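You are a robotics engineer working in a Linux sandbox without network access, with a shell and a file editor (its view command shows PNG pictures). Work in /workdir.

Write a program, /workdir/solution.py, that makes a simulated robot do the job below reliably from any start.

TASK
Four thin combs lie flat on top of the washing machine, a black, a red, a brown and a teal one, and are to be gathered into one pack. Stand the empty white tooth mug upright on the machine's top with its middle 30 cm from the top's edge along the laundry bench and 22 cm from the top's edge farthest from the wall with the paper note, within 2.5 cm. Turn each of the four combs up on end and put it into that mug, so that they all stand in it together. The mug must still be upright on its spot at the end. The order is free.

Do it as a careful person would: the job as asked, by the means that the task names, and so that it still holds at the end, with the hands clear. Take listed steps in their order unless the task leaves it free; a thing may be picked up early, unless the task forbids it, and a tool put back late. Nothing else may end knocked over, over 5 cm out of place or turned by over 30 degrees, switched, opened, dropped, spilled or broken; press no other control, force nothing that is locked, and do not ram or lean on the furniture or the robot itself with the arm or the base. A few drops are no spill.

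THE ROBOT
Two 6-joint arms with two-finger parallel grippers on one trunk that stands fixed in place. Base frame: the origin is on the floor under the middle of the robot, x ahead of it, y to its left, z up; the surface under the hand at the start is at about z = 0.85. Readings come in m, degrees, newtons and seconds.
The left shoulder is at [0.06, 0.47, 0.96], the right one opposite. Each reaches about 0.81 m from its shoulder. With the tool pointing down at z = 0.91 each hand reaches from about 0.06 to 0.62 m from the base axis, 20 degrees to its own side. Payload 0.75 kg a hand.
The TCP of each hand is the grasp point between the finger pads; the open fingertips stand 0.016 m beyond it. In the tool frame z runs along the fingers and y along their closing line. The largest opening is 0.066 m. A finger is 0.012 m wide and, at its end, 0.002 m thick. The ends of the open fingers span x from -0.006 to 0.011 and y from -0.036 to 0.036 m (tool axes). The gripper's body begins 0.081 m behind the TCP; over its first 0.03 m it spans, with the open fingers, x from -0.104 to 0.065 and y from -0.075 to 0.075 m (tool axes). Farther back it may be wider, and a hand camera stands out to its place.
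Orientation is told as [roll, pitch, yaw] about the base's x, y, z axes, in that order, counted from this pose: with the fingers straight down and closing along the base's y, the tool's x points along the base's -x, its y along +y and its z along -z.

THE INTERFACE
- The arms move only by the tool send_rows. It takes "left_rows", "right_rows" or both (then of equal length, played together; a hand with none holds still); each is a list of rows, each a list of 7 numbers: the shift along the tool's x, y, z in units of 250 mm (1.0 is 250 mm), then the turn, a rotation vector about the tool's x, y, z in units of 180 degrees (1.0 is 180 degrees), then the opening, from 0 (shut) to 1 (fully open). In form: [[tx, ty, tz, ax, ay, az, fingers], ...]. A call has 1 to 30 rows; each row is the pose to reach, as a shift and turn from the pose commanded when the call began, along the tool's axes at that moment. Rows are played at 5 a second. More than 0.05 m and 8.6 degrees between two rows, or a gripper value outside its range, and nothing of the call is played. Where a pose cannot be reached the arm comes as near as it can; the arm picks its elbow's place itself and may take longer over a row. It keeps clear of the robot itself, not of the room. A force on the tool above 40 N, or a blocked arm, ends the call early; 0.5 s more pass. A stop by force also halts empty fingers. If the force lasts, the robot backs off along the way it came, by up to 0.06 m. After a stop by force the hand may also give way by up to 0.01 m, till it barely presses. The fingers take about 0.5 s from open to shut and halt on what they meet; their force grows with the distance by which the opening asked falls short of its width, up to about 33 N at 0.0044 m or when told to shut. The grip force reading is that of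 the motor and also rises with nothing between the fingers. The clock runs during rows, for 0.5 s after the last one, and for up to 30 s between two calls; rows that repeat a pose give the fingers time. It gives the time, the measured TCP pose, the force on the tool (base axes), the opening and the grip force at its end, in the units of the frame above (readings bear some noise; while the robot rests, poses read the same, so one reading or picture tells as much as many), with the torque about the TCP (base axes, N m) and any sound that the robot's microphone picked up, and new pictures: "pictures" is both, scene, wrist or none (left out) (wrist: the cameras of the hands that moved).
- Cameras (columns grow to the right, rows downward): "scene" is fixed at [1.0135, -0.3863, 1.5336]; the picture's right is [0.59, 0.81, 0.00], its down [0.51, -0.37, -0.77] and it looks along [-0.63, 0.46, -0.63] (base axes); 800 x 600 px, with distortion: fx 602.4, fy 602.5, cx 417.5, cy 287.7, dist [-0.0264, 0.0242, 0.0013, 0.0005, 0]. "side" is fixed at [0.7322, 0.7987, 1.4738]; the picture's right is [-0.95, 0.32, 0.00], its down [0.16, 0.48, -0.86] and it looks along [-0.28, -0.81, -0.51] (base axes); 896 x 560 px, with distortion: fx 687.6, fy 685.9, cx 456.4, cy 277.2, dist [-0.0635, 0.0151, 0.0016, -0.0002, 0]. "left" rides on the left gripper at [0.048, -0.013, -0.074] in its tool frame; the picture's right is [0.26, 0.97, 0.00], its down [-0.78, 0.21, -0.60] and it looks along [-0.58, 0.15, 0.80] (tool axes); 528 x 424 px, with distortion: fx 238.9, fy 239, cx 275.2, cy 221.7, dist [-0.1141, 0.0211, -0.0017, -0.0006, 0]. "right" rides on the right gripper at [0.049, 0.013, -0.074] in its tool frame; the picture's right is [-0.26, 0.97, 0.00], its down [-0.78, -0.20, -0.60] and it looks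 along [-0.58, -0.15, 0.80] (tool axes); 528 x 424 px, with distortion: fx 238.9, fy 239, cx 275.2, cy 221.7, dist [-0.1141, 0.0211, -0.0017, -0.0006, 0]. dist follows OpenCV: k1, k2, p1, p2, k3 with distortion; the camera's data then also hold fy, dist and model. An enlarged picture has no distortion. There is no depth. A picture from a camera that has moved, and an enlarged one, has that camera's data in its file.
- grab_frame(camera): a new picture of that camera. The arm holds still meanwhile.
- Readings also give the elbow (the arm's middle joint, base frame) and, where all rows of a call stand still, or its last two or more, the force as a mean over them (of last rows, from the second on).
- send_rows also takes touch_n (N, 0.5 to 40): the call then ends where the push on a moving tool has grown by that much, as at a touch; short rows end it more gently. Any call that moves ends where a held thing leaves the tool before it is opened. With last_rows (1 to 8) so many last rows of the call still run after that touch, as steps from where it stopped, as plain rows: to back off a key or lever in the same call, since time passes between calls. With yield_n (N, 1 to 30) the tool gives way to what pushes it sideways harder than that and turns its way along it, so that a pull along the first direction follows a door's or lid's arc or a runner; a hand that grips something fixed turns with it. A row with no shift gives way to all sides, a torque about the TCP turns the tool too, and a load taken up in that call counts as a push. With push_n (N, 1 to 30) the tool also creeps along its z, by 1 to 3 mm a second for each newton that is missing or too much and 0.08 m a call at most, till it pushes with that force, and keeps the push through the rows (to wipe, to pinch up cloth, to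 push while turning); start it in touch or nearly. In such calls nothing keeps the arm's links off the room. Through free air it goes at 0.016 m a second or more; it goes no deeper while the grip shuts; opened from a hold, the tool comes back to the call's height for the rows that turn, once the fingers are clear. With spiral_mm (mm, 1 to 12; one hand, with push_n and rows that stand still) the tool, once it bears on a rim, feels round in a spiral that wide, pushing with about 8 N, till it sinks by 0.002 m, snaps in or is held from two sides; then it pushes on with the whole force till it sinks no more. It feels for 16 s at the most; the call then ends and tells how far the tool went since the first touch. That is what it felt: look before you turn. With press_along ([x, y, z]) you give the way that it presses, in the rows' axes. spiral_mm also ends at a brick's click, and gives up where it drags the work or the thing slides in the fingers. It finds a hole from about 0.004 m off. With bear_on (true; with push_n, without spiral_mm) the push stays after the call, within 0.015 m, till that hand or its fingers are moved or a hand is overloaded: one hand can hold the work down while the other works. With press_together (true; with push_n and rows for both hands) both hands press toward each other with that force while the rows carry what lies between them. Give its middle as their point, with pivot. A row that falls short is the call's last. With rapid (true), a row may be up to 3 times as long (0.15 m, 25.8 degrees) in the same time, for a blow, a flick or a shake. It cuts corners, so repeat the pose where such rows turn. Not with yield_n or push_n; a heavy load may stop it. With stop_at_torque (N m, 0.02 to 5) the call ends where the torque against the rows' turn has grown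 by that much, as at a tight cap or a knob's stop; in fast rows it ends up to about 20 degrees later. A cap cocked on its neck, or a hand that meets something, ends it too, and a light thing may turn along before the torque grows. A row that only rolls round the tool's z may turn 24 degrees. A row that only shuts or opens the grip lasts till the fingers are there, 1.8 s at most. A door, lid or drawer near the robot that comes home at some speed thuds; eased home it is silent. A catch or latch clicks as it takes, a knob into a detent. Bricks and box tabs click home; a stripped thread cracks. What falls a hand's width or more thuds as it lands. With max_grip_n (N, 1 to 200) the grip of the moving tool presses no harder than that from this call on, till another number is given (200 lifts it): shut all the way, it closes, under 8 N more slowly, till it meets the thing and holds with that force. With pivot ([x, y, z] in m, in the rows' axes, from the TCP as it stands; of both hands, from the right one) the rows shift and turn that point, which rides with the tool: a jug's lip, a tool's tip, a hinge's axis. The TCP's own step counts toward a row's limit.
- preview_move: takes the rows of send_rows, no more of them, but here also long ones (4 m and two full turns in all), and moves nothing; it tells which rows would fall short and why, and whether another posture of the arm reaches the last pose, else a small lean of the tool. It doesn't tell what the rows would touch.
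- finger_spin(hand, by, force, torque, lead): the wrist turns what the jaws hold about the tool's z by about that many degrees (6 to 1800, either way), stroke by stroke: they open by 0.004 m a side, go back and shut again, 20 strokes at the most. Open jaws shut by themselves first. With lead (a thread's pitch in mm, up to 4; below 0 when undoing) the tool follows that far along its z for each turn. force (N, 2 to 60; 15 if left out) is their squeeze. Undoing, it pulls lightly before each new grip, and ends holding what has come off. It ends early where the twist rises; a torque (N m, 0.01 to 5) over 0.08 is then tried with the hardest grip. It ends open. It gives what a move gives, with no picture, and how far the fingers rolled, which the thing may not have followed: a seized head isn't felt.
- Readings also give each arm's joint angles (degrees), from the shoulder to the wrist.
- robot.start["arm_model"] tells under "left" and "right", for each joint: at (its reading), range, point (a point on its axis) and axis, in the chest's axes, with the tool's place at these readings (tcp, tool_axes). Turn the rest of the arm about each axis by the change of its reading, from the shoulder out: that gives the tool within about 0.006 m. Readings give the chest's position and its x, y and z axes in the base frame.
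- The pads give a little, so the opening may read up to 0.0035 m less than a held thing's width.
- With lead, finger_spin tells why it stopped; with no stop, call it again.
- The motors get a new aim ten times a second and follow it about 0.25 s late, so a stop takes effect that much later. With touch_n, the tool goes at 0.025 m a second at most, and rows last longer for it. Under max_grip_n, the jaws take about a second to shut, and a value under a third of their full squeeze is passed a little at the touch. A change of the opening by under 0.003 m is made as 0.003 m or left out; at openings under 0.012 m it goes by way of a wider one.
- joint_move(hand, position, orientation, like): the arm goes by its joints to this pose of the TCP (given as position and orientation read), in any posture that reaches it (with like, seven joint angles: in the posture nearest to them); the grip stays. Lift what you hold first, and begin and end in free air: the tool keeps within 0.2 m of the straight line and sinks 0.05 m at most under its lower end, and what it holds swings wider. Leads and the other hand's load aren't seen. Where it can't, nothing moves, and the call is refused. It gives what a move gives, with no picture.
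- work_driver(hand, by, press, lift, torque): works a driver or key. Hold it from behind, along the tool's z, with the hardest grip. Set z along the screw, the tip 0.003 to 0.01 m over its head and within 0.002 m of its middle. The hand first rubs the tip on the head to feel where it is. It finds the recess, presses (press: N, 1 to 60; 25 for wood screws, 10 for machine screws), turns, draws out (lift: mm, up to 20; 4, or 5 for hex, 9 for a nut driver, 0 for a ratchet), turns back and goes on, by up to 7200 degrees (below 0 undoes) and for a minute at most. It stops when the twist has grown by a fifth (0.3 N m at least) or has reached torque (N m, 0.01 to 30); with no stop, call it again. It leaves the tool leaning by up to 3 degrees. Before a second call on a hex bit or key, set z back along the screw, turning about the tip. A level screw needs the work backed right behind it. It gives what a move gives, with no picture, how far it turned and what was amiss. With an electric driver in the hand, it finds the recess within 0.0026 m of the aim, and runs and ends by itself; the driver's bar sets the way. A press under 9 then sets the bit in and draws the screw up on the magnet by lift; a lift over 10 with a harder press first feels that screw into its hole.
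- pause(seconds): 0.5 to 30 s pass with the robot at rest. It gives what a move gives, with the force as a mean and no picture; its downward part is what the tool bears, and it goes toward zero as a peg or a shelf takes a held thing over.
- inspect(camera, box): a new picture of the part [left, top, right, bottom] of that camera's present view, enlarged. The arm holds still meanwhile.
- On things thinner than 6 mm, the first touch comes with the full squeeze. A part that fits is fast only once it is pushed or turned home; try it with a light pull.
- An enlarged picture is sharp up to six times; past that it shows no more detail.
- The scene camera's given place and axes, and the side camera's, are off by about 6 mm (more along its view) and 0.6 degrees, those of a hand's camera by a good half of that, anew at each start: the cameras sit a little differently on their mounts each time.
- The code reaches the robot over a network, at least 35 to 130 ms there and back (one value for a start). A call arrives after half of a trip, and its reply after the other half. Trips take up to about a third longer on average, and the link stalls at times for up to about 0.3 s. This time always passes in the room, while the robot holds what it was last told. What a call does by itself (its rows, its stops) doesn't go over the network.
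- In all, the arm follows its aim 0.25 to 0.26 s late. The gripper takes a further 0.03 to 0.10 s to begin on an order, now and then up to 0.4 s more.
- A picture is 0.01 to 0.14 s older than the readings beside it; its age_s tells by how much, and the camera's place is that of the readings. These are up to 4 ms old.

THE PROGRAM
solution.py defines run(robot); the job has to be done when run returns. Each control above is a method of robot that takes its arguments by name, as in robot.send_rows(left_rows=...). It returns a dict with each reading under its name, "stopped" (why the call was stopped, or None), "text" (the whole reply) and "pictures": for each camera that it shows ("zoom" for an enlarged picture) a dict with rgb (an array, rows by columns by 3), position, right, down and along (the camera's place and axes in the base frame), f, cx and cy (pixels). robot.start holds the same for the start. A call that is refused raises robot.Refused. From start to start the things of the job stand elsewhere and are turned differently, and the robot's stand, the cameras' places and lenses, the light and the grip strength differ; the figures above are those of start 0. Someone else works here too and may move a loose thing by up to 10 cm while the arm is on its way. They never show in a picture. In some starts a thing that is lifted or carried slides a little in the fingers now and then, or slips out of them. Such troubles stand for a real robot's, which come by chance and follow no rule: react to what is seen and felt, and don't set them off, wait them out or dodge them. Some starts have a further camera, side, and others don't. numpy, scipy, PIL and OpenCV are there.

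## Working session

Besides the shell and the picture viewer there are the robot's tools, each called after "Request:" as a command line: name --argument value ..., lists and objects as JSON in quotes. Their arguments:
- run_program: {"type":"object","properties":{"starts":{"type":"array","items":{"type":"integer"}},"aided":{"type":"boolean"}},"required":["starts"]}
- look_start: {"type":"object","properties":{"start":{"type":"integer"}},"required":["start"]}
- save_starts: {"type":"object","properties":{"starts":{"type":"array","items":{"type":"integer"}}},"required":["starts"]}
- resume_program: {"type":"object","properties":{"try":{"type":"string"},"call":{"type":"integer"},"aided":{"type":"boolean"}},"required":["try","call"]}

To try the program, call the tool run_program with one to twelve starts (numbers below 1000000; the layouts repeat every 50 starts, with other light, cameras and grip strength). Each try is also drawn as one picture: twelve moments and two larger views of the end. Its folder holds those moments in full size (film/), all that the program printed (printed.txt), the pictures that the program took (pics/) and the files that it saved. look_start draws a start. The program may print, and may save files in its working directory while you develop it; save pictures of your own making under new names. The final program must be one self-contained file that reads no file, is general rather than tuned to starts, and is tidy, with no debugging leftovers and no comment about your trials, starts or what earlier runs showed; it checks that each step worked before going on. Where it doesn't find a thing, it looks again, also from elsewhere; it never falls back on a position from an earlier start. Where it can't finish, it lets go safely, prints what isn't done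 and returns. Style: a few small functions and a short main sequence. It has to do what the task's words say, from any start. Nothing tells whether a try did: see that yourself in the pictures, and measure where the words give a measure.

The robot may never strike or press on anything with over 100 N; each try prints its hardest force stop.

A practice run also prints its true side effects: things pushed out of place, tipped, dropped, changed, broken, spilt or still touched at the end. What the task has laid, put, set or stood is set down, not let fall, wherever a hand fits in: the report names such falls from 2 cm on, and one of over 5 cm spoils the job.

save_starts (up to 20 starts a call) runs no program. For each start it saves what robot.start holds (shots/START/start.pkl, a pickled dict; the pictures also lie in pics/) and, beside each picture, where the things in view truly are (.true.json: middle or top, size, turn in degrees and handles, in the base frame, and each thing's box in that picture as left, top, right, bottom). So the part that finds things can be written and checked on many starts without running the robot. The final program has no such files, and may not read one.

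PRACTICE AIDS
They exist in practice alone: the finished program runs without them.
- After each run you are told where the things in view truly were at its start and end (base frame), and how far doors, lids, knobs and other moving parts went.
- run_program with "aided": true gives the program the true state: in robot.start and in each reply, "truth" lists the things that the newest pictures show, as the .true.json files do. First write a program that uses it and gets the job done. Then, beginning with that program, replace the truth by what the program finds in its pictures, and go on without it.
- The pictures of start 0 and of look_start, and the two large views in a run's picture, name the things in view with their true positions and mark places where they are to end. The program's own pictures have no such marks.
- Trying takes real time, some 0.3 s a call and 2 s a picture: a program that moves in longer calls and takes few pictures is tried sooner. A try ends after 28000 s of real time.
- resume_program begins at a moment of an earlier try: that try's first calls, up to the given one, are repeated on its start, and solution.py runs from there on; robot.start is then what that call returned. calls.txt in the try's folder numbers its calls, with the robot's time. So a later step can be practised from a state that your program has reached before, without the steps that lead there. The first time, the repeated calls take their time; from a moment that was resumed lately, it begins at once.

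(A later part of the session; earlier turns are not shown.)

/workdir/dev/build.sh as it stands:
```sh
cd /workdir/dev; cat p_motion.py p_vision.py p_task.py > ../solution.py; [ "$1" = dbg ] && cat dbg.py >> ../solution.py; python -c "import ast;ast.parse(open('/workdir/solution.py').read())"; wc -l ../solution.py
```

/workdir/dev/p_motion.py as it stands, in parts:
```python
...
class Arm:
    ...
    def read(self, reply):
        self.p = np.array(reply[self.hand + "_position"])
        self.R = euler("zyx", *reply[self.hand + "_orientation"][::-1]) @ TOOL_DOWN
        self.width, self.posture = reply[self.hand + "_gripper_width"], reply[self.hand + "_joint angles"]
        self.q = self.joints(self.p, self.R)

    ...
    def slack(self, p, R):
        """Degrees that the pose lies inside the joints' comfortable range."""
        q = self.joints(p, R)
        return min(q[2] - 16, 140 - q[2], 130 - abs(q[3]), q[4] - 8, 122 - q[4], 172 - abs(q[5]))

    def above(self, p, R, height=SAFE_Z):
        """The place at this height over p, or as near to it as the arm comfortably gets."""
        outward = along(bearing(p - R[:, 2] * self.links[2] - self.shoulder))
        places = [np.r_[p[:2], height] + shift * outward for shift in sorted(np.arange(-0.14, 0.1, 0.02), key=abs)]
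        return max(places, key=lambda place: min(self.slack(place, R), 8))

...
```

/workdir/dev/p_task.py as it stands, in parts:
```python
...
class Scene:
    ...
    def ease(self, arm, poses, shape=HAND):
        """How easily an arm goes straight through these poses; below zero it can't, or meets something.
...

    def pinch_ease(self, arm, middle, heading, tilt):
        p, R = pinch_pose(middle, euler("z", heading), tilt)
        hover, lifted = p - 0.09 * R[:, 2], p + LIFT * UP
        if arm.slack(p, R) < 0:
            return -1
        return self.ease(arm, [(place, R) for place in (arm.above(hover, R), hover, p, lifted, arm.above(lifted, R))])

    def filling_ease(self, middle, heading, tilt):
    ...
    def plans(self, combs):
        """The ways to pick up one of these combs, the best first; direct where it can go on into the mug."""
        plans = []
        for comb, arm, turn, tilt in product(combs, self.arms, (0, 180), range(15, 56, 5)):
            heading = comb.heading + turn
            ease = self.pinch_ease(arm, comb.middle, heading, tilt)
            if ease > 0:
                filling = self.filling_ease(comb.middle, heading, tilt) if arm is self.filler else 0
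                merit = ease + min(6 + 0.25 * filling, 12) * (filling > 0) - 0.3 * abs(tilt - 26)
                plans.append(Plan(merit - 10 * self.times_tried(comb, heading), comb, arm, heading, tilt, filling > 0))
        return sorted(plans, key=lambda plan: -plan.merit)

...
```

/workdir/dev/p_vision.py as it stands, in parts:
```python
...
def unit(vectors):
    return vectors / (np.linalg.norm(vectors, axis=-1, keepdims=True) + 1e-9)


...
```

```bash
cd /workdir/dev; python - <<'E'
s=open('p_task.py').read()
def rep(a,b):
    global s
    assert s.count(a)==1,a
    s=s.replace(a,b)
rep('''    def pinch_ease(self, arm, middle, heading, tilt):
''','''    def pinch_ease(self, arm, middle, heading, tilt):
        """The ease of a pinch and its lift; 1 at most where the arm has no reach to spare."""
''')
rep('''        return self.ease(arm, [(place, R) for place in (arm.above(hover, R), hover, p, lifted, arm.above(lifted, R))])
''','''        places = arm.above(hover, R), hover, p, lifted, arm.above(lifted, R)
        spare = arm.slack(lifted + 0.012 * unit(lifted - arm.shoulder), R)
        return min(self.ease(arm, [(place, R) for place in places]), max(spare, 1))
''')
rep('''if arm is self.filler else 0''','''if arm is self.filler and ease > 1 else 0''')
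open('p_task.py','w').write(s)
E
awk 'length>120' p_*.py; time python t_plan2.py 3 | tail -12
```

```text
ok 150 of 150 relays [  2  18 127   3] high 17 time [4.4 8. ]
rooms mm [ 6. 15. 18. 30. 48.] tighter<12mm 0 slack [10. 12. 15. 18. 23.] tilts (array([15., 20., 25., 30., 35.]), array([  9,   9, 118, 378,  86]))
real	5m36.180s
user	11m7.011s
sys	0m0.441s
```

```bash
cd /workdir; sh dev/build.sh; cp solution.py dev/clean_v3.py; grep -n "open(\|pickle\|print(\|truth\|#" solution.py; python -m pyflakes solution.py 2>&1 | head; sed -n 60,82p solution.py; sed -n 112,135p solution.py; sed -n 176,242p solution.py
```

```text
903 ../solution.py
60:# ---------------------------------------------------------------- moving
237:# ---------------------------------------------------------------- seeing
519:# ---------------------------------------------------------------- planning
682:# ---------------------------------------------------------------- the job
889:            print(f"Looking again, as {why}.")
903:    print("Not done: " + "; ".join(job.undone()) if job.undone() else "The four combs stand in the mug on its spot.")
python3.13: No module named pyflakes
# ---------------------------------------------------------------- moving

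class Arm:
    """One arm, moved by its joints with their friction lag fed forward."""

    def __init__(self, robot, hand):
        self.robot, self.hand = robot, hand
        self.side = 1 if hand == "left" else -1
        model = robot.start["arm_model"][hand]
        points = np.array(model["point"] + [model["tcp"]])[[1, 3, 5, 7]]
        self.shoulder = points[0] + robot.start["chest position"]
        self.links = np.linalg.norm(np.diff(points, axis=0), axis=1)
        self.lag = np.array([[-0.12, -1.6, -0.57, -0.15, -0.35, -0.2], [0.12, -0.73, 0.41, 0.15, 0.25, 0.2]])
        self.opening, self.trail = MAX_OPENING, []
        self.mount, self.mount_trust = np.zeros(3), 0.7
        self.read(robot.start)
        self.command = self.p, self.R

    def read(self, reply):
        self.p = np.array(reply[self.hand + "_position"])
        self.R = euler("zyx", *reply[self.hand + "_orientation"][::-1]) @ TOOL_DOWN
        self.width, self.posture = reply[self.hand + "_gripper_width"], reply[self.hand + "_joint angles"]
        self.q = self.joints(self.p, self.R)
    def anchor(self):
        """Command the present pose outright, since rows count from the commanded one and that is in doubt.

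        The shoulder sags a degree more after a joint move than after rows."""
        self.command = self.p, self.R
        p, R = self.pose(self.q + [0, 1, 0, 0, 0, 0])
        angles = Rotation.from_matrix(R @ TOOL_DOWN).as_euler("xyz", degrees=True)
        self.read(self.robot.joint_move(hand=self.hand, position=p.tolist(), orientation=angles.tolist(),
                                        like=self.posture))

    def play(self, poses, opening):
        p0, R0 = self.command
        rows = [[*map(float, R0.T @ (p - p0) / 0.25), *map(float, rotvec(R0.T @ R) / np.pi),
                 float(opening / MAX_OPENING)] for p, R in poses]
        reply = self.robot.send_rows(**{self.hand + "_rows": rows}, pictures="none")
        self.read(reply)
        self.opening, self.command = opening, poses[-1]
        astray = (np.linalg.norm(self.p - self.command[0]) > 0.04
                  or np.linalg.norm(rotvec(self.R.T @ self.command[1])) > 0.12)
        if reply["stopped"]:
            self.command = self.p, self.R
        elif astray or "out of reach" in reply["text"]:
            self.anchor()
        if reply["stopped"] or astray:

    def touch_down(self, p, R, doubt=0.014):
        """Come down on p from above, and end bearing lightly on whatever holds the hand up near it."""
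        self.move(p + doubt * UP, R)
        heights = []
        while p[2] - 0.018 < self.p[2] < self.command[0][2] + 0.02:
            self.play([(self.command[0] - 0.0025 * UP, self.command[1])], self.opening)
            heights.append(self.p[2])
            patience = 3 if self.p[2] < p[2] + 0.008 else 5
            if len(heights) >= patience and heights[-patience] - heights[-1] < 0.0014:
                break
        self.play([(self.command[0] + 0.003 * UP, self.command[1])], self.opening)

    def take(self, thinnest, thickest):
        """Shut the fingers, and from then on remember the way back."""
        self.trail = [(self.p, self.R, True)]
        self.play([self.command] * 3, 0)
        if not thinnest < self.width < thickest:
            raise Setback(f"the {self.hand} fingers shut to {1000 * self.width:.0f} mm")

    def release(self, opening):
        self.play([self.command] * 3, opening)
        self.trail = []

    def put_back(self):
        """Carry the held thing back the way it came, and set it down."""
        origin, axes, _ = self.trail[0]
        while len(self.trail) > 1:
            *earlier, (p, R, straight) = self.trail
            if gap(p, origin) > 0.005 or p[2] > origin[2] + 0.01:
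                self.move(p, R, straight=straight)
            self.trail = earlier
        self.touch_down(origin, axes)
        self.release(min(self.width + 0.02, MAX_OPENING))

    def park(self):
        """Put back what is still held, rise, and get out of the cameras' way."""
        if self.trail and self.width > 0.001:
            self.put_back()
        self.trail = []
        rest = np.array([0.17, 0.25 * self.side, 1.12])
        if self.p[2] < LOW_Z:
            self.move(self.p + 0.03 * UP, self.R)
        if self.p[2] < SAFE_Z - 0.02:
            self.move(self.above(self.p, self.R), self.R)
        if np.linalg.norm(self.p - rest) > 0.03:
            self.swing(rest, tool_axes(-60 * self.side, 15), MAX_OPENING)
            if np.linalg.norm(self.p - rest) > 0.015:
                self.anchor()

    def look(self, around):
        """The hand camera's view, with the camera's place corrected by where it has seen the empty fingers."""
        view = View(self.robot.grab_frame(camera=self.hand)["pictures"][self.hand], around)
        if not self.trail and self.mount_trust < 0.95:
            shift, share = find_fingers(view, self.p, self.R, self.width)
            if share > self.mount_trust:
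                self.mount, self.mount_trust = -shift @ self.R, share
        view.place += self.R @ self.mount
        return view


# ---------------------------------------------------------------- seeing

TOP_Z, TOP_SIZE, TOP_ROUNDING = 0.85, 0.60, 0.011
MUG_HEIGHT, MUG_RADIUS, MUG_FOOT = 0.095, 0.0355, 0.029
RIM_HEIGHT = 0.098
COMB_HALF = np.array([0.083, 0.017, 0.002])
```

Request:
run_program --starts '[5001,5053,5104,5157,5210,5263,5316,5372,5426,5488,5547,5599]'

```text
start 5001: the program ran to its end; ended at 357 s after 228 calls; force stops 0; side effects: none; picture: runs/031_start5001/film.png
truly, at the start (base frame, m): tooth mug middle [0.396, 0.011, 0.899], turned 160.0 degrees; washing machine top top [0.65, 0.11, 0.85], turned -90.0 degrees; comb middle [0.416, -0.17, 0.852], turned 0.0 degrees; comb middle [0.437, -0.083, 0.852], turned -176.0 degrees; comb middle [0.471, 0.115, 0.852], turned -151.0 degrees; comb middle [0.495, 0.221, 0.852], turned 2.0 degrees; wristwatch middle [0.449, -0.237, 0.855], turned 170.0 degrees
truly, at the end (base frame, m): tooth mug middle [0.534, -0.003, 0.899], turned 153.0 degrees; washing machine top top [0.65, 0.11, 0.85], turned -90.0 degrees; comb middle [0.544, -0.009, 0.934], turned -31.0 degrees; comb middle [0.54, -0.007, 0.934], turned 149.0 degrees; comb middle [0.548, -0.012, 0.934], turned -31.0 degrees; comb middle [0.552, -0.015, 0.934], turned 149.0 degrees; wristwatch middle [0.449, -0.237, 0.855], turned 170.0 degrees; cleaning cloth middle [0.387, 0.508, 0.851], its own corners [[0.271, 0.617, 0.851], [0.277, 0.399, 0.851], [0.497, 0.404, 0.851], [0.491, 0.622, 0.851]], 100% lying open
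truly, parts that move: washing machine soap drawer slides from 0 (shut) to 200 (open) mm: 0 at the start, 0 to 0 on the way, 0 at the end
The four combs stand in the mug on its spot.

start 5053: the program ran to its end; ended at 473 s after 324 calls; force stops 0; side effects: none; picture: runs/031_start5053/film.png
truly, at the start (base frame, m): tooth mug middle [0.41, -0.049, 0.899], turned 154.0 degrees; washing machine top top [0.65, 0.06, 0.85], turned -90.0 degrees; comb middle [0.458, -0.226, 0.852], turned 0.0 degrees; comb middle [0.422, -0.15, 0.852], turned 0.0 degrees; comb middle [0.475, 0.072, 0.852], turned 147.0 degrees; comb middle [0.473, 0.166, 0.852], turned 177.0 degrees; wristwatch middle [0.455, -0.287, 0.855], turned 170.0 degrees; washing machine soap drawer middle [0.427, -0.208, 0.742], slid to 0.0 (shut 0.0, open 0.2)
truly, at the end (base frame, m): tooth mug middle [0.535, -0.054, 0.899], turned 168.0 degrees; washing machine top top [0.65, 0.06, 0.85], turned -90.0 degrees; comb middle [0.55, -0.045, 0.934], turned -152.0 degrees; comb middle [0.554, -0.043, 0.934], turned -152.0 degrees; comb middle [0.546, -0.048, 0.934], turned -152.0 degrees; comb middle [0.539, -0.045, 0.935], turned -139.0 degrees; wristwatch middle [0.455, -0.287, 0.855], turned 170.0 degrees; cleaning cloth middle [0.387, 0.458, 0.851], its own corners [[0.271, 0.567, 0.851], [0.277, 0.349, 0.851], [0.497, 0.354, 0.851], [0.491, 0.572, 0.851]], 100% lying open
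truly, parts that move: washing machine soap drawer slides from 0 (shut) to 200 (open) mm: 0 at the start, 0 to 0 on the way, 0 at the end
Looking again, as the mug is not where it was seen.
Looking again, as the right arm did not get there: stopped in row 4 (right hand): the held thing left the tool; the commanded pose is now the measured one.
Looking again, as the left arm did not get there: stopped in row 15 (left hand): the held thing left the tool; the commanded pose is now the measured one.
The four combs stand in the mug on its spot.

start 5104: the program ran to its end; ended at 408 s after 258 calls; force stops 0; side effects: none; picture: runs/031_start5104/film.png
truly, at the start (base frame, m): tooth mug middle [0.395, 0.062, 0.899], turned -91.0 degrees; washing machine top top [0.7, 0.16, 0.85], turned -90.0 degrees; comb middle [0.57, -0.116, 0.852], turned 3.0 degrees; comb middle [0.534, -0.05, 0.852], turned 0.0 degrees; comb middle [0.539, 0.216, 0.852], turned 161.0 degrees; comb middle [0.569, 0.32, 0.852], turned -10.0 degrees; wristwatch middle [0.567, -0.187, 0.855], turned 170.0 degrees
truly, at the end (base frame, m): tooth mug middle [0.589, 0.047, 0.899], turned -96.0 degrees; washing machine top top [0.7, 0.16, 0.85], turned -90.0 degrees; comb middle [0.596, 0.044, 0.934], turned -25.0 degrees; comb middle [0.6, 0.042, 0.934], turned -25.0 degrees; comb middle [0.604, 0.04, 0.934], turned -25.0 degrees; comb middle [0.608, 0.038, 0.934], turned 155.0 degrees
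truly, parts that move: washing machine door turns from 0 (shut) to 130 (open) degrees: 0 at the start, 0 to 0 on the way, 0 at the end
Looking again, as the teal comb is not where it was seen.
Looking again, as the left arm did not get there: stopped in row 4 (left hand): the held thing left the tool; the commanded pose is now the measured one.
The four combs stand in the mug on its spot.

start 5157: the program ran to its end; ended at 411 s after 257 calls; force stops 0; side effects: none; picture: runs/031_start5157/film.png
truly, at the start (base frame, m): tooth mug middle [0.45, -0.039, 0.899], turned 108.0 degrees; washing machine top top [0.65, 0.06, 0.85], turned -90.0 degrees; comb middle [0.55, -0.224, 0.852], turned 3.0 degrees; comb middle [0.521, -0.15, 0.852], turned 0.0 degrees; comb middle [0.543, 0.087, 0.852], turned 157.0 degrees; comb middle [0.505, 0.196, 0.852], turned 161.0 degrees
truly, at the end (base frame, m): tooth mug middle [0.534, -0.052, 0.899], turned 123.0 degrees; washing machine top top [0.65, 0.06, 0.85], turned -90.0 degrees; comb middle [0.553, -0.043, 0.934], turned -158.0 degrees; comb middle [0.549, -0.045, 0.934], turned -158.0 degrees; comb middle [0.544, -0.058, 0.935], turned 178.0 degrees; comb middle [0.544, -0.046, 0.934], turned -156.0 degrees; cleaning cloth middle [0.387, 0.458, 0.851], its own corners [[0.271, 0.567, 0.851], [0.277, 0.349, 0.851], [0.497, 0.354, 0.851], [0.491, 0.572, 0.851]], 100% lying open
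The four combs stand in the mug on its spot.

start 5210: the program ran to its end; ended at 881 s after 459 calls; force stops 0; side effects: none; picture: runs/031_start5210/film.png
truly, at the start (base frame, m): tooth mug middle [0.406, 0.053, 0.899], turned 94.0 degrees; washing machine top top [0.6, 0.16, 0.85], turned -90.0 degrees; comb middle [0.445, -0.134, 0.852], turned 180.0 degrees; comb middle [0.43, -0.062, 0.852], turned 6.0 degrees; comb middle [0.518, 0.149, 0.852], turned 6.0 degrees; comb middle [0.39, 0.319, 0.852], turned 171.0 degrees; wristwatch middle [0.506, -0.187, 0.855], turned 170.0 degrees; washing machine soap drawer middle [0.377, -0.108, 0.742], slid to 0.0 (shut 0.0, open 0.2)
truly, at the end (base frame, m): tooth mug middle [0.487, 0.047, 0.899], turned 103.0 degrees; washing machine top top [0.6, 0.16, 0.85], turned -90.0 degrees; comb middle [0.497, 0.041, 0.934], turned 149.0 degrees; comb middle [0.501, 0.039, 0.934], turned -31.0 degrees; comb middle [0.499, 0.052, 0.935], turned 175.0 degrees; comb middle [0.505, 0.036, 0.934], turned -31.0 degrees; wristwatch middle [0.506, -0.187, 0.855], turned 170.0 degrees; cleaning cloth middle [0.337, 0.558, 0.851], its own corners [[0.221, 0.667, 0.851], [0.227, 0.449, 0.851], [0.447, 0.454, 0.851], [0.441, 0.672, 0.851]], 100% lying open
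truly, parts that move: washing machine soap drawer slides from 0 (shut) to 200 (open) mm: 0 at the start, 0 to 0 on the way, 0 at the end; washing machine program dial turns from 0 (shut) to 315 (open) degrees: -0 at the start, -0 to -0 on the way, -0 at the end; washing machine power button slides from 0 (shut) to 2 (open) mm: -0 at the start, -0 to -0 on the way, -0 at the end; washing machine start button slides from 0 (shut) to 2 (open) mm: -0 at the start, -0 to -0 on the way, -0 at the end
Looking again, as the red comb is not seen in the mug.
Looking again, as no comb is found that an arm gets at.
Looking again, as no comb is found that an arm gets at.
Looking again, as no comb is found that an arm gets at.
Looking again, as no comb is found that an arm gets at.
Looking again, as no comb is found that an arm gets at.
Looking again, as no comb is found that an arm gets at.
Looking again, as no comb is found that an arm gets at.
Looking again, as no comb is found that an arm gets at.
Looking again, as no comb is found that an arm gets at.
Looking again, as no comb is found that an arm gets at.
Looking again, as no comb is found that an arm gets at.
Looking again, as no comb is found that an arm gets at.
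Looking again, as no comb is found that an arm gets at.
Looking again, as no comb is found that an arm gets at.
Not done: the red comb is not in the mug

start 5263: the program ran to its end; ended at 272 s after 165 calls; force stops 0; side effects: none; picture: runs/031_start5263/film.png
truly, at the start (base frame, m): tooth mug middle [0.288, 0.05, 0.899], turned -90.0 degrees; washing machine top top [0.6, 0.16, 0.85], turned -90.0 degrees; comb middle [0.295, -0.156, 0.852], turned 91.0 degrees; comb middle [0.337, -0.031, 0.852], turned 180.0 degrees; comb middle [0.396, 0.159, 0.852], turned -103.0 degrees; comb middle [0.377, 0.311, 0.852], turned -13.0 degrees; wristwatch middle [0.381, -0.187, 0.855], turned 170.0 degrees
truly, at the end (base frame, m): tooth mug middle [0.49, 0.046, 0.899], turned -89.0 degrees; washing machine top top [0.6, 0.16, 0.85], turned -90.0 degrees; comb middle [0.504, 0.037, 0.934], turned -33.0 degrees; comb middle [0.499, 0.039, 0.934], turned -33.0 degrees; comb middle [0.507, 0.034, 0.934], turned 147.0 degrees; comb middle [0.496, 0.042, 0.934], turned 148.0 degrees; wristwatch middle [0.381, -0.187, 0.855], turned 170.0 degrees; cleaning cloth middle [0.337, 0.558, 0.851], its own corners [[0.221, 0.667, 0.851], [0.227, 0.449, 0.851], [0.447, 0.454, 0.851], [0.441, 0.672, 0.851]], 100% lying open
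The four combs stand in the mug on its spot.

start 5316: the program ran to its end; ended at 550 s after 310 calls; force stops 0; side effects: none; picture: runs/031_start5316/film.png
truly, at the start (base frame, m): tooth mug middle [0.473, 0.0, 0.899], turned -90.0 degrees; washing machine top top [0.7, 0.11, 0.85], turned -90.0 degrees; comb middle [0.457, -0.157, 0.852], turned 174.0 degrees; comb middle [0.525, -0.083, 0.852], turned -4.0 degrees; comb middle [0.471, 0.133, 0.852], turned -14.0 degrees; comb middle [0.633, 0.215, 0.852], turned -83.0 degrees; wristwatch middle [0.566, -0.237, 0.855], turned 170.0 degrees
truly, at the end (base frame, m): tooth mug middle [0.581, 0.003, 0.899], turned -78.0 degrees; washing machine top top [0.7, 0.11, 0.85], turned -90.0 degrees; comb middle [0.59, -0.005, 0.934], turned 153.0 degrees; comb middle [0.588, 0.0, 0.934], turned -27.0 degrees; comb middle [0.6, -0.007, 0.934], turned 153.0 degrees; comb middle [0.596, -0.005, 0.934], turned 153.0 degrees
truly, parts that move: washing liquid dispenser pump slides from 0 (shut) to 13 (open) mm: -0 at the start, -0 to -0 on the way, -0 at the end; washing machine soap drawer slides from 0 (shut) to 200 (open) mm: 0 at the start, 0 to 0 on the way, 0 at the end
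Looking again, as the mug is not where it was seen.
Looking again, as the mug is not where it was seen.
Looking again, as the mug is not where it was seen.
Looking again, as the mug is not where it was seen.
Looking again, as the mug is not where it was seen.
Looking again, as the mug is not where it was seen.
Looking again, as the brown comb is not where it was seen.
The four combs stand in the mug on its spot.

start 5372: the program ran to its end; ended at 385 s after 232 calls; force stops 0; side effects: none; picture: runs/031_start5372/film.png
truly, at the start (base frame, m): tooth mug middle [0.39, 0.035, 0.899], turned -90.0 degrees; washing machine top top [0.65, 0.11, 0.85], turned -90.0 degrees; comb middle [0.471, -0.118, 0.852], turned 179.0 degrees; comb middle [0.45, -0.065, 0.852], turned 0.0 degrees; comb middle [0.489, 0.146, 0.852], turned -98.0 degrees; comb middle [0.45, 0.274, 0.852], turned -175.0 degrees; wristwatch middle [0.483, -0.202, 0.855], turned 170.0 degrees; washing machine soap drawer middle [0.427, -0.158, 0.742], slid to 0.0 (shut 0.0, open 0.2); cleaning cloth middle [0.387, 0.508, 0.851], its own corners [[0.271, 0.617, 0.851], [0.277, 0.399, 0.851], [0.497, 0.404, 0.851], [0.491, 0.622, 0.851]], 100% lying open
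truly, at the end (base frame, m): tooth mug middle [0.53, -0.009, 0.899], turned -95.0 degrees; washing machine top top [0.65, 0.11, 0.85], turned -90.0 degrees; comb middle [0.541, -0.014, 0.934], turned 150.0 degrees; comb middle [0.537, -0.013, 0.934], turned -30.0 degrees; comb middle [0.544, -0.018, 0.934], turned 150.0 degrees; comb middle [0.548, -0.021, 0.934], turned -30.0 degrees; wristwatch middle [0.483, -0.202, 0.855], turned 170.0 degrees; cleaning cloth middle [0.387, 0.508, 0.851], its own corners [[0.271, 0.617, 0.851], [0.277, 0.399, 0.851], [0.497, 0.404, 0.851], [0.491, 0.622, 0.851]], 100% lying open
truly, parts that move: washing machine soap drawer slides from 0 (shut) to 200 (open) mm: 0 at the start, 0 to 0 on the way, 0 at the end
The four combs stand in the mug on its spot.

start 5426: the program ran to its end; ended at 379 s after 242 calls; force stops 0; side effects: none; picture: runs/031_start5426/film.png
truly, at the start (base frame, m): tooth mug middle [0.457, 0.051, 0.899], turned 169.0 degrees; washing machine top top [0.7, 0.16, 0.85], turned -90.0 degrees; comb middle [0.497, -0.128, 0.852], turned -2.0 degrees; comb middle [0.569, -0.027, 0.852], turned -177.0 degrees; comb middle [0.583, 0.141, 0.852], turned -169.0 degrees; comb middle [0.574, 0.241, 0.852], turned -162.0 degrees; wristwatch middle [0.572, -0.187, 0.855], turned 170.0 degrees
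truly, at the end (base frame, m): tooth mug middle [0.587, 0.048, 0.899], turned 167.0 degrees; washing machine top top [0.7, 0.16, 0.85], turned -90.0 degrees; comb middle [0.601, 0.041, 0.934], turned -22.0 degrees; comb middle [0.594, 0.043, 0.939], turned 155.0 degrees; comb middle [0.597, 0.043, 0.934], turned -22.0 degrees; comb middle [0.605, 0.039, 0.934], turned -22.0 degrees
Looking again, as the mug is not where it was seen.
The four combs stand in the mug on its spot.

start 5488: the program ran to its end; ended at 444 s after 270 calls; force stops 0; side effects: none; picture: runs/031_start5488/film.png
truly, at the start (base frame, m): tooth mug middle [0.391, 0.0, 0.899], turned -90.0 degrees; washing machine top top [0.7, 0.11, 0.85], turned -90.0 degrees; comb middle [0.47, -0.165, 0.852], turned -7.0 degrees; comb middle [0.451, -0.1, 0.852], turned 0.0 degrees; comb middle [0.472, 0.108, 0.852], turned 24.0 degrees; comb middle [0.565, 0.207, 0.852], turned 176.0 degrees; wristwatch middle [0.484, -0.237, 0.855], turned 170.0 degrees
truly, at the end (base frame, m): tooth mug middle [0.585, -0.003, 0.899], turned -82.0 degrees; washing machine top top [0.7, 0.11, 0.85], turned -90.0 degrees; comb middle [0.599, 0.005, 0.933], turned -151.0 degrees; comb middle [0.603, 0.008, 0.933], turned -151.0 degrees; comb middle [0.595, 0.003, 0.933], turned 29.0 degrees; comb middle [0.592, 0.001, 0.937], turned -152.0 degrees; wristwatch middle [0.484, -0.237, 0.855], turned 170.0 degrees
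truly, parts that move: washing machine soap drawer slides from 0 (shut) to 200 (open) mm: 0 at the start, 0 to 0 on the way, 0 at the end
Looking again, as the left arm did not get there: stopped in row 4 (left hand): the held thing left the tool; the commanded pose is now the measured one.
Looking again, as the right arm did not get there: stopped in row 7 (right hand): the held thing left the tool; the commanded pose is now the measured one.
The four combs stand in the mug on its spot.

start 5547: the program ran to its end; ended at 317 s after 202 calls; force stops 0; side effects: none; picture: runs/031_start5547/film.png
truly, at the start (base frame, m): tooth mug middle [0.305, 0.05, 0.899], turned -90.0 degrees; washing machine top top [0.6, 0.16, 0.85], turned -90.0 degrees; comb middle [0.365, -0.12, 0.852], turned 0.0 degrees; comb middle [0.397, -0.053, 0.852], turned -9.0 degrees; comb middle [0.365, 0.2, 0.852], turned 0.0 degrees; comb middle [0.373, 0.285, 0.852], turned -13.0 degrees; wristwatch middle [0.398, -0.187, 0.855], turned 170.0 degrees; washing machine soap drawer middle [0.377, -0.108, 0.742], slid to 0.0 (shut 0.0, open 0.2)
truly, at the end (base frame, m): tooth mug middle [0.491, 0.048, 0.899], turned -93.0 degrees; washing machine top top [0.6, 0.16, 0.85], turned -90.0 degrees; comb middle [0.496, 0.044, 0.934], turned -31.0 degrees; comb middle [0.505, 0.039, 0.934], turned 150.0 degrees; comb middle [0.509, 0.037, 0.934], turned 150.0 degrees; comb middle [0.501, 0.042, 0.934], turned 150.0 degrees; wristwatch middle [0.398, -0.187, 0.855], turned 170.0 degrees; cleaning cloth middle [0.337, 0.558, 0.851], its own corners [[0.221, 0.667, 0.851], [0.227, 0.449, 0.851], [0.447, 0.454, 0.851], [0.441, 0.672, 0.851]], 100% lying open
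truly, parts that move: washing machine soap drawer slides from 0 (shut) to 200 (open) mm: 0 at the start, 0 to 0 on the way, 0 at the end; washing machine program dial turns from 0 (shut) to 315 (open) degrees: -0 at the start, -0 to -0 on the way, -0 at the end
The four combs stand in the mug on its spot.

start 5599: the program ran to its end; ended at 420 s after 251 calls; force stops 1, the hardest at 40 N; side effects: none; picture: runs/031_start5599/film.png
truly, at the start (base frame, m): tooth mug middle [0.396, 0.011, 0.899], turned 31.0 degrees; washing machine top top [0.7, 0.11, 0.85], turned -90.0 degrees; comb middle [0.458, -0.17, 0.852], turned 0.0 degrees; comb middle [0.458, -0.1, 0.852], turned 0.0 degrees; comb middle [0.484, 0.124, 0.852], turned 15.0 degrees; comb middle [0.503, 0.248, 0.852], turned 143.0 degrees; wristwatch middle [0.491, -0.237, 0.855], turned 170.0 degrees
truly, at the end (base frame, m): tooth mug middle [0.587, 0.001, 0.899], turned 25.0 degrees; washing machine top top [0.7, 0.11, 0.85], turned -90.0 degrees; comb middle [0.607, 0.012, 0.934], turned -154.0 degrees; comb middle [0.603, 0.01, 0.934], turned -154.0 degrees; comb middle [0.599, 0.007, 0.934], turned 26.0 degrees; comb middle [0.595, 0.004, 0.934], turned -154.0 degrees; wristwatch middle [0.491, -0.237, 0.855], turned 170.0 degrees
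truly, parts that move: washing machine soap drawer slides from 0 (shut) to 200 (open) mm: 0 at the start, 0 to 0 on the way, 0 at the end
Looking again, as the brown comb is not seen in the mug.
Looking again, as the right arm did not get there: stopped in row 4 (right hand): the force on the tool passed its limit at 40 N (the readings are from after the stop); the commanded pose is now the measured one.
The four combs stand in the mug on its spot.
```

```bash
cd /workdir && ls dev && wc -l solution.py && cat dev/p_task.py
```

```text
brief.py
build.sh
camerr.py
clean_v1.py
clean_v2.py
clean_v3.py
cols.pkl
comb.npz
corner.npy
dbg.py
e1.py
e2.py
e3.py
e4.py
e5.py
e6.py
exp_base.py
exp_util.py
geo.py
kin.py
lib.py
mont.py
p_motion.bak
p_motion.py
p_motion.v1
p_task.bak
p_task.py
p_task.v1
p_vision.py
p_vision.v1
plot.py
rect.py
show.py
stats.py
summ.py
t_back.py
t_bare.py
t_bare2.py
t_col.py
t_col2.py
t_col3.py
t_col4.py
t_comb.py
t_corner.py
t_corner2.py
t_finger.py
t_finger2.py
t_finger3.py
t_finger4.py
t_finger5.py
t_fit.py
t_fit2.py
t_fit3.py
t_fit4.py
t_full.py
t_hand.py
t_lag.py
t_lag2.py
t_lag3.py
t_margin.py
t_mug.py
t_mug2.py
t_plan.py
t_plan2.py
t_rim.py
t_rim2.py
t_rim3.py
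t_rim4.py
t_rim5.py
t_rim6.py
t_roll.py
t_slide.py
t_stats2.py
t_stuck.py
t_tips.py
t_wrist.py
verdict.py
903 solution.py


# ---------------------------------------------------------------- planning

SPOT = np.array([0.22, -0.30, 0.0])
FINGERTIP = np.array([0.006, 0.0, 0.016])
PINCH_AT, PINCH_OPENING, LIFT = 0.055, 0.052, 0.035
OVER_RIM, OVER_FLOOR, LEAN = RIM_HEIGHT + 0.022, 0.013, 7
HAND = np.vstack([grid(*box).reshape(-1, 3) for box in (
    ([0], [-0.028, 0.028], [0.016]),
    ([-0.015, 0.015], [-0.05, 0.05], [-0.03]),
    ([-0.035, 0.035], [-0.075, -0.035, 0, 0.035, 0.075], [-0.07, -0.11]),
    ([-0.104, -0.07, 0.075], [-0.03, 0, 0.03], [-0.06, -0.12]),
    ([-0.035, 0.035], [-0.035, 0.035], [-0.15, -0.2]))])
PACK = grid([0], [-0.012, 0.012], [0.09, 0.165]).reshape(-1, 3) @ euler("y", 15).T
MOUTH = grid(np.linspace(-0.012, 0.024, 13), np.linspace(-0.012, 0.012, 13), [RIM_HEIGHT]).reshape(-1, 3)
Plan = namedtuple("Plan", "merit comb arm heading tilt direct")


def pinch_pose(middle, axes, tilt):
    """The pose with the fingertips down on both sides of a comb's near end."""
    R = axes @ tool_axes(0, tilt)
    return middle - axes @ [PINCH_AT, 0, COMB_HALF[2]] - R @ FINGERTIP, R


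def held_pose(tilt):
    """The middle and axes, in the tool's frame, of a comb that was pinched at this tilt."""
    p, R = pinch_pose(np.zeros(3), np.eye(3), tilt)
    return -p @ R, R.T


def loaded_hand(tilt):
    """Points on the hand and on the comb in it."""
    middle, axes = held_pose(tilt)
    return np.vstack([HAND, middle + 1.2 * COMB_BODY @ axes.T])


def upright_pose(held, tip, heading, lean):
    """The pose that has a held comb standing on this tip, its top leaning toward the heading."""
    middle, axes = held
    R = euler("zyx", heading, 90 + lean, 180) @ axes.T
    return tip - R @ (middle + axes[:, 0] * COMB_HALF[0]), R


def body(comb):
    return comb.middle + COMB_BODY @ euler("z", comb.heading).T


class Scene:
    """What is known of the things on the top, and the ways for the arms to get at them.

    One arm, the filler, stands all the combs in the mug along one heading, so that they form a pack."""

    def __init__(self, robot):
        self.robot = robot
        self.arms = [Arm(robot, "left"), Arm(robot, "right")]
        self.corner = self.spot = self.mug = self.filler = self.heading = self.bias = None
        self.combs, self.inside, self.tried = [], set(), []
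        self.filled = self.setbacks = 0

    def pack(self):
        return self.mug + PACK @ euler("z", self.heading).T

    def clearance(self, points):
        """How far each of these points stays from the mug, the combs in it and the things along the wall."""
        posts = [(self.mug, RIM_HEIGHT)] + [(self.mug + 0.03 * along(self.heading), 0.17)] * bool(self.filled)
        gaps = [np.maximum(gap(points, foot) - MUG_RADIUS, points[..., 2] - TOP_Z - height) for foot, height in posts]
        return np.min(gaps + [np.maximum(self.corner[0] + 0.38 - points[..., 0], points[..., 2] - 1.05)], 0)

    def ease(self, arm, poses, shape=HAND):
        """How easily an arm goes straight through these poses; below zero it can't, or meets something.

        A way out of a tight place is fair as long as it gets no tighter."""
        slack = min(arm.slack(*pose) for pose in poses)
        if slack < 0:
            return slack
        way = [between(a, b, t) for a, b in zip(poses, poses[1:]) for t in np.linspace(0, 1, 5)]
        rooms = self.clearance(np.array([p + shape @ R.T for p, R in way])).min(1)
        room = max(rooms.min(), 0.02 * (rooms.min() > rooms[0] - 0.002))
        flip = abs(np.diff([arm.joints(*pose) for pose in way], axis=0)).max()
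        return min(min(arm.slack(*pose) for pose in way), 150 - flip, 500 * (room - 0.005), 20)

    def pinch_ease(self, arm, middle, heading, tilt):
        """The ease of a pinch and its lift; 1 at most where the arm has no reach to spare."""
        p, R = pinch_pose(middle, euler("z", heading), tilt)
        hover, lifted = p - 0.09 * R[:, 2], p + LIFT * UP
        if arm.slack(p, R) < 0:
            return -1
        places = arm.above(hover, R), hover, p, lifted, arm.above(lifted, R)
        spare = arm.slack(lifted + 0.012 * unit(lifted - arm.shoulder), R)
        return min(self.ease(arm, [(place, R) for place in places]), max(spare, 1))

    def filling_ease(self, middle, heading, tilt):
        """How easily the filler goes on from this pinch, up past the mug and down into it.

        A comb that is pinched at a large tilt would hide the mug's rim from the hand's camera."""
        arm = self.filler
        p, R = pinch_pose(middle + LIFT * UP, euler("z", heading), tilt)
        if tilt > 35 or self.ease(arm, [(p, R), (arm.above(p, R), R)], loaded_hand(tilt)) < 6:
            return 0
        return min(arm.slack(*upright_pose(held_pose(tilt), self.mug + height * UP, self.heading, lean)) - 4
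                   for height, lean in ((OVER_RIM, 0), (OVER_FLOOR, LEAN)))

    def times_tried(self, comb, heading):
        return sum(plan.comb.colour == comb.colour and gap(plan.comb.middle, comb.middle) < 0.015
                   and along(plan.heading) @ along(heading) > 0 for plan in self.tried)

    def plans(self, combs):
        """The ways to pick up one of these combs, the best first; direct where it can go on into the mug."""
        plans = []
        for comb, arm, turn, tilt in product(combs, self.arms, (0, 180), range(15, 56, 5)):
            heading = comb.heading + turn
            ease = self.pinch_ease(arm, comb.middle, heading, tilt)
            if ease > 0:
                filling = self.filling_ease(comb.middle, heading, tilt) if arm is self.filler and ease > 1 else 0
                merit = ease + min(6 + 0.25 * filling, 12) * (filling > 0) - 0.3 * abs(tilt - 26)
                plans.append(Plan(merit - 10 * self.times_tried(comb, heading), comb, arm, heading, tilt, filling > 0))
        return sorted(plans, key=lambda plan: -plan.merit)

    def free_places(self, plan):
        """Places where the plan's arm can lay its comb and the filler takes it with ease, the best first."""
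        others = np.vstack([body(comb) for comb in self.combs if comb is not plan.comb] + [self.spot, self.mug])
        places = []
        for x, y, heading in product(np.arange(-0.17, 0.07, 0.03), np.arange(-0.15, 0.16, 0.03), range(-120, 121, 30)):
            middle = self.spot + [x, y, COMB_HALF[2]]
            points = middle + COMB_BODY @ euler("z", heading).T
            if (points[:, 0].min() > self.corner[0] + 0.02 and gap(points[:, None], others).min() > 0.035
                    and gap(points, self.spot).min() > 0.06 and gap(middle, plan.comb.middle) > 0.025):
                taking = max(self.pinch_ease(self.filler, middle, h, 30) for h in (heading, heading + 180))
                ease = min(taking, self.pinch_ease(plan.arm, middle, heading, plan.tilt))
                places += [(ease - 20 * abs(x + 0.12) - 20 * abs(y), middle, heading)] * int(ease > 2)
        return sorted(places, key=lambda place: -place[0])

    def relay_route(self, plan):
        """A way, low if there is one, from the pinch to just above a free place."""
        arm, shape = plan.arm, loaded_hand(plan.tilt)
        start, R = pinch_pose(plan.comb.middle + LIFT * UP, euler("z", plan.heading), plan.tilt)
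        routes = []
        for _, middle, heading in self.free_places(plan)[:8]:
            end, turn = pinch_pose(middle + LIFT * UP, euler("z", heading), plan.tilt)
            for back in (0, 0.04, 0.08, 0.12):
                bend = start - back * along(plan.heading)
                routes += [[(bend, R), (end, turn)], [(bend, R), (bend, turn), (end, turn)]]
            routes.append([(arm.above(start, R), R), (arm.above(end, turn), turn), (end, turn)])
        routes.sort(key=lambda route: route[0][0][2] > start[2] + 0.01)
        for least in (8, 3, 0):
            for route in routes:
                if self.ease(arm, [(start, R)] + route, shape) > least:
                    return route

    def rim_grip(self):
        """An arm, its axes and a side for pinching the mug's wall, clear of combs in it; varied after setbacks."""
        grips = []
        for arm, heading, tilt, side in product(self.arms, range(-90, 91, 15), (25, 35, 45, 55), (90, -90)):
            wall, R = along(heading + side), tool_axes(heading, tilt, rolled=True)
            slack = min(arm.slack(foot + MUG_RADIUS * wall + (RIM_HEIGHT + rise) * UP, R)
                        for foot in (self.mug, self.spot) for rise in (0, 0.04))
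            if slack > 0 and not (self.filled and wall @ along(self.heading) > -0.4):
                merit = min(slack, 12) + 0.01 * slack - 0.6 * abs(tilt - (45 if self.filled else 33))
                grips.append((merit + np.random.uniform(0, self.setbacks), arm, R, wall))
        if not grips:
            raise Setback("the mug is out of reach")
        return max(grips, key=lambda grip: grip[0])[1:]


# ---------------------------------------------------------------- the job

MUG_OPENING = 0.034
ROUGH = np.r_[0.012, 0.012, 0.005, np.radians([3, 3, 4])]
CLOSE = np.r_[0.005, 0.005, 0.005, np.radians([4, 4, 4])]


class Job(Scene):
    """The steps of the job. Each one ends with its hand empty, or raises a Setback."""

    def park(self):
        for arm in sorted(self.arms, key=lambda arm: arm.p[0], reverse=True):
            arm.park()

    def room_views(self):
        """The fixed cameras' views, fitted to the top's edges."""
        names = [name for name in ("scene", "side") if name in self.robot.start["pictures"]]
        views = [View(self.robot.grab_frame(camera=name)["pictures"][name]) for name in names]
        corners = [find_corner(view) for view in views]
        self.corner = np.mean(corners, 0)
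        self.spot = self.corner + SPOT
        for view, corner in zip(views, corners):
            align(view, self.corner, corner)
        if self.filler is None:
            self.filler = min(self.arms, key=lambda arm: gap(arm.shoulder, self.spot))
            self.heading = bearing(self.spot - self.filler.shoulder) + 15 * self.filler.side
        return views

    def hand_view(self, arm):
        """A view of the top from above its near edge."""
        R = tool_axes(np.random.uniform(-35, -5) * arm.side, 10)
        arm.swing(arm.above(self.spot + [-0.2, 0.16 * arm.side, 0], R, 1.14), R)
        view = arm.look(self.spot)
        align(view, self.corner, self.corner, 0.006, 2.5)
        arm.park()
        return view

    def find_things(self, groups):
        """Find the mug and the lying combs in these groups of views; whether nothing is missing."""
        foot, match = max((find_mug(views, self.spot, 0.26) for views in groups), key=lambda found: found[1])
        self.mug = foot if match > 0.58 else None
        if self.mug is None:
            return False
        spots = []
        for view in sum(groups, []):
            if self.filled:
                view.hide(self.pack())
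            spots += comb_spots(view, self.corner)
        lying = {comb.colour: comb for comb in sorted(spots, key=lambda comb: comb.match)
                 if comb.colour and comb.match > (0.82 if comb.colour in self.inside else 0.66)}
        self.combs, self.inside = list(lying.values()), self.inside - set(lying)
        return len(self.combs) + len(self.inside) == len(COLOURS)

    def survey(self):
        """Look with the fixed cameras and, where they miss something, with the hands too."""
        groups = [self.room_views()]
        if not self.find_things(groups) and not self.find_things(groups + [[self.hand_view(a)] for a in self.arms]):
            if self.mug is None:
                raise Setback("the mug is not seen standing on the top")
            if self.tried and self.mug_placed():
                self.look_into_mug()
                self.park()

    def sight_mug(self, view, foot, reach, least):
        seen, match = find_rim(view, foot, reach)
        if match < least or abs(seen - foot).max() > reach:
            self.bias = None
            raise Setback("the mug is not where it was seen")
        return seen

    def move_mug(self):
        """Carry the mug to its spot by its wall, with the pinched part of the pads abreast of its middle."""
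        arm, R, wall = self.rim_grip()
        grip = 0.033 * wall + RIM_HEIGHT * UP + 0.017 * R[:, 2] * [0.4, 0.4, 1] - R @ [0.0025, 0, FINGERTIP[2]]
        arm.swing(arm.above(self.mug + grip - 0.11 * R[:, 2], R), R, MUG_OPENING)
        foot = self.sight_mug(arm.look(self.spot), self.mug, 0.044, 0.45)
        arm.settle(foot + grip + 0.046 * UP, R)
        foot = self.sight_mug(arm.look(self.spot), foot, 0.014, 0.35)
        arm.move(foot + grip, R, 0.01)
        arm.take(0.001, 0.015)
        self.bias = None
        end = arm.p + self.spot - self.mug
        arm.move(arm.p + 0.02 * UP, R, 0.01)
        arm.move(end + 0.02 * UP, R)
        arm.touch_down(end, R, 0.005)
        arm.release(MUG_OPENING)
        arm.move(arm.p + 0.046 * UP, R)

    def look_into_mug(self):
        """See where the filler finds the mug from its place over it, and which comb stands foremost in it."""
        arm = self.filler
        p, R = upright_pose(held_pose(30), self.mug + OVER_RIM * UP, self.heading, 0)
        arm.swing(p - 0.02 * along(self.heading), R, MAX_OPENING)
        view = arm.look(self.spot)
        self.bias = self.note_foremost(view, self.mug, set(COLOURS) - {comb.colour for comb in self.combs}) - self.mug

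    def note_foremost(self, view, foot, colours):
        """Count in a comb of these colours that shows within the mug's rim; returns where the mug is seen."""
        foot = self.sight_mug(view, foot, 0.044, 0.45)
        self.inside |= colours & {colour_at(view, foot + MOUTH @ euler("z", self.heading).T, 0.81)}
        self.filled = max(self.filled, len(self.inside))
        return foot

    def pinch(self, plan):
        """Take a lying comb by its long edges, and lift it a little."""
        arm, middle, axes = plan.arm, plan.comb.middle, euler("z", plan.heading)
        first_time = not self.times_tried(plan.comb, plan.heading)
        self.tried.append(plan)
        p, R = pinch_pose(middle, axes, plan.tilt)
        arm.swing(arm.above(p - 0.09 * R[:, 2], R), R, PINCH_OPENING)
        for back, spread in ((0.09, ROUGH), (0.04, CLOSE)):
            arm.move(p - back * R[:, 2], R)
            view, expected = arm.look(self.spot), middle
            middle, axes, share = fit_comb(view, middle, axes, arm.p, spread)
            if share < (0.8 if first_time else 0.7) or gap(middle, expected) > 4 * spread[0] or axes[2, 2] < 0.98:
                raise Setback(f"the {plan.comb.colour} comb is not where it was seen")
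            bare = bare_beside(view, middle, axes, -PINCH_AT)
            p, R = pinch_pose(middle, axes, plan.tilt)
            level = turned(np.cross(axes[:, 2], UP))
            middle, p = (arm.p + level @ (place - arm.p) for place in (middle, p))
        if bare.min() < 0.007 and first_time:
            raise Setback(f"there is no room for a finger beside the {plan.comb.colour} comb")
        left, right = np.maximum(bare / 2 - 0.001, 0.003)
        p = p + axes[:, 1] * (left - right) / 2
        arm.move(p + 0.022 * UP, R, opening=2 * COMB_HALF[1] + left + right)
        arm.touch_down(p, R)
        arm.take(0.028, 0.037)
        arm.move(arm.p + LIFT * UP, R)

    def relay(self, plan, route):
        """Lay a comb down where the filler gets it."""
        self.pinch(plan)
        arm = plan.arm
        planned, pinched = pinch_pose(plan.comb.middle, euler("z", plan.heading), plan.tilt), arm.trail[0]
        rise, skew = (pinched[0] - planned[0]) * UP, planned[1].T @ pinched[1]
        for p, R in route:
            arm.move(p + rise, R @ skew, 0.025)
        arm.touch_down(p + rise - LIFT * UP, R @ skew)
        arm.release(PINCH_OPENING)

    def turn_up(self, arm, held):
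        """Turn the held comb up on end short of the mug, and see how it sits in the fingers."""
        places = [self.mug + euler("z", self.heading) @ [-back, aside, OVER_RIM]
                  for back, aside in ((0.11, 0), (0.11, -0.1), (0.11, 0.1), (0.17, 0))]
        p, R = upright_pose(held, places[0], self.heading, 0)
        arm.move(arm.above(arm.p, arm.R), arm.R, 0.03)
        arm.swing(p, R @ euler("z", 180))
        for tip in places:
            arm.swing(*upright_pose(held, tip, self.heading, 0))
            middle, axes, share = fit_comb(arm.look(self.spot), arm.p + arm.R @ held[0], arm.R @ held[1],
                                           arm.p + arm.R @ FINGERTIP, CLOSE)
            if share > 0.75:
                return (middle - arm.p) @ arm.R, arm.R.T @ axes
        raise Setback("the comb is not seen clearly in the fingers")

    def stand_comb(self, plan):
        """Pick up a comb and stand it in the mug, leaning away from the hand on those before it."""
        self.pinch(plan)
        arm, ahead = plan.arm, along(self.heading)
        held = self.turn_up(arm, held_pose(plan.tilt))
        foot, aim = self.mug + self.bias, -(0.004 + 0.003 * min(self.filled, 3)) * ahead
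        arm.settle(*upright_pose(held, foot + aim + OVER_RIM * UP, self.heading, 0))
        view = arm.look(self.spot)
        view.hide(arm.p + (held[0] + COMB_BODY * [1.15, 1.6, 1] @ held[1].T) @ arm.R.T)
        foot = self.sight_mug(view, foot, 0.014, 0.28)
        self.filled += 1
        for share in (0.1, 0.55, 1):
            height = OVER_RIM + share * (OVER_FLOOR - OVER_RIM)
            arm.move(*upright_pose(held, foot + aim + height * UP, self.heading, share * LEAN), 0.01)
        arm.release(0.046)
        arm.move(arm.p - 0.05 * ahead + 0.04 * UP, arm.R)
        self.note_foremost(arm.look(self.spot), foot, {plan.comb.colour})
        if plan.comb.colour not in self.inside:
            raise Setback(f"the {plan.comb.colour} comb is not seen in the mug")

    def mug_placed(self):
        return self.mug is not None and gap(self.mug, self.spot) < (0.018 if self.filled else 0.014)

    def undone(self):
        combs = [f"the {colour} comb is not in the mug" for colour in COLOURS if colour not in self.inside]
        return ["the mug is not on its spot"] * (not self.mug_placed()) + combs

    def step(self):
        """Do the next thing that is due: clear the spot, place the mug, or deal with one comb.

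        A comb that fails twice from where it lies is laid somewhere else first."""
        placed = self.mug_placed()
        in_way = [comb for comb in self.combs if gap(body(comb), self.spot).min() < 0.042]
        if not placed and not in_way:
            return self.move_mug()
        if placed and self.bias is None:
            self.look_into_mug()
            self.park()
        for plan in self.plans(self.combs if placed else in_way)[:12]:
            direct = plan.direct and placed
            route = (not direct or self.times_tried(plan.comb, plan.heading) > 1) and self.relay_route(plan)
            if route:
                return self.relay(plan, route)
            if direct:
                return self.stand_comb(plan)
        raise Setback("no comb is found that an arm gets at")

    def attempt(self, action):
        try:
            action()
            return True
        except (Setback, self.robot.Refused) as why:
            print(f"Looking again, as {why}.")
            self.setbacks += 1
            return False


def run(robot):
    job = Job(robot)
    for rounds_left in reversed(range(36)):
        seen = job.attempt(job.park) and job.attempt(job.survey)
        if (seen and not job.undone()) or not rounds_left or job.setbacks > 14:
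            break
        if seen:
            job.attempt(job.step)
    job.attempt(job.park)
    print("Not done: " + "; ".join(job.undone()) if job.undone() else "The four combs stand in the mug on its spot.")
```

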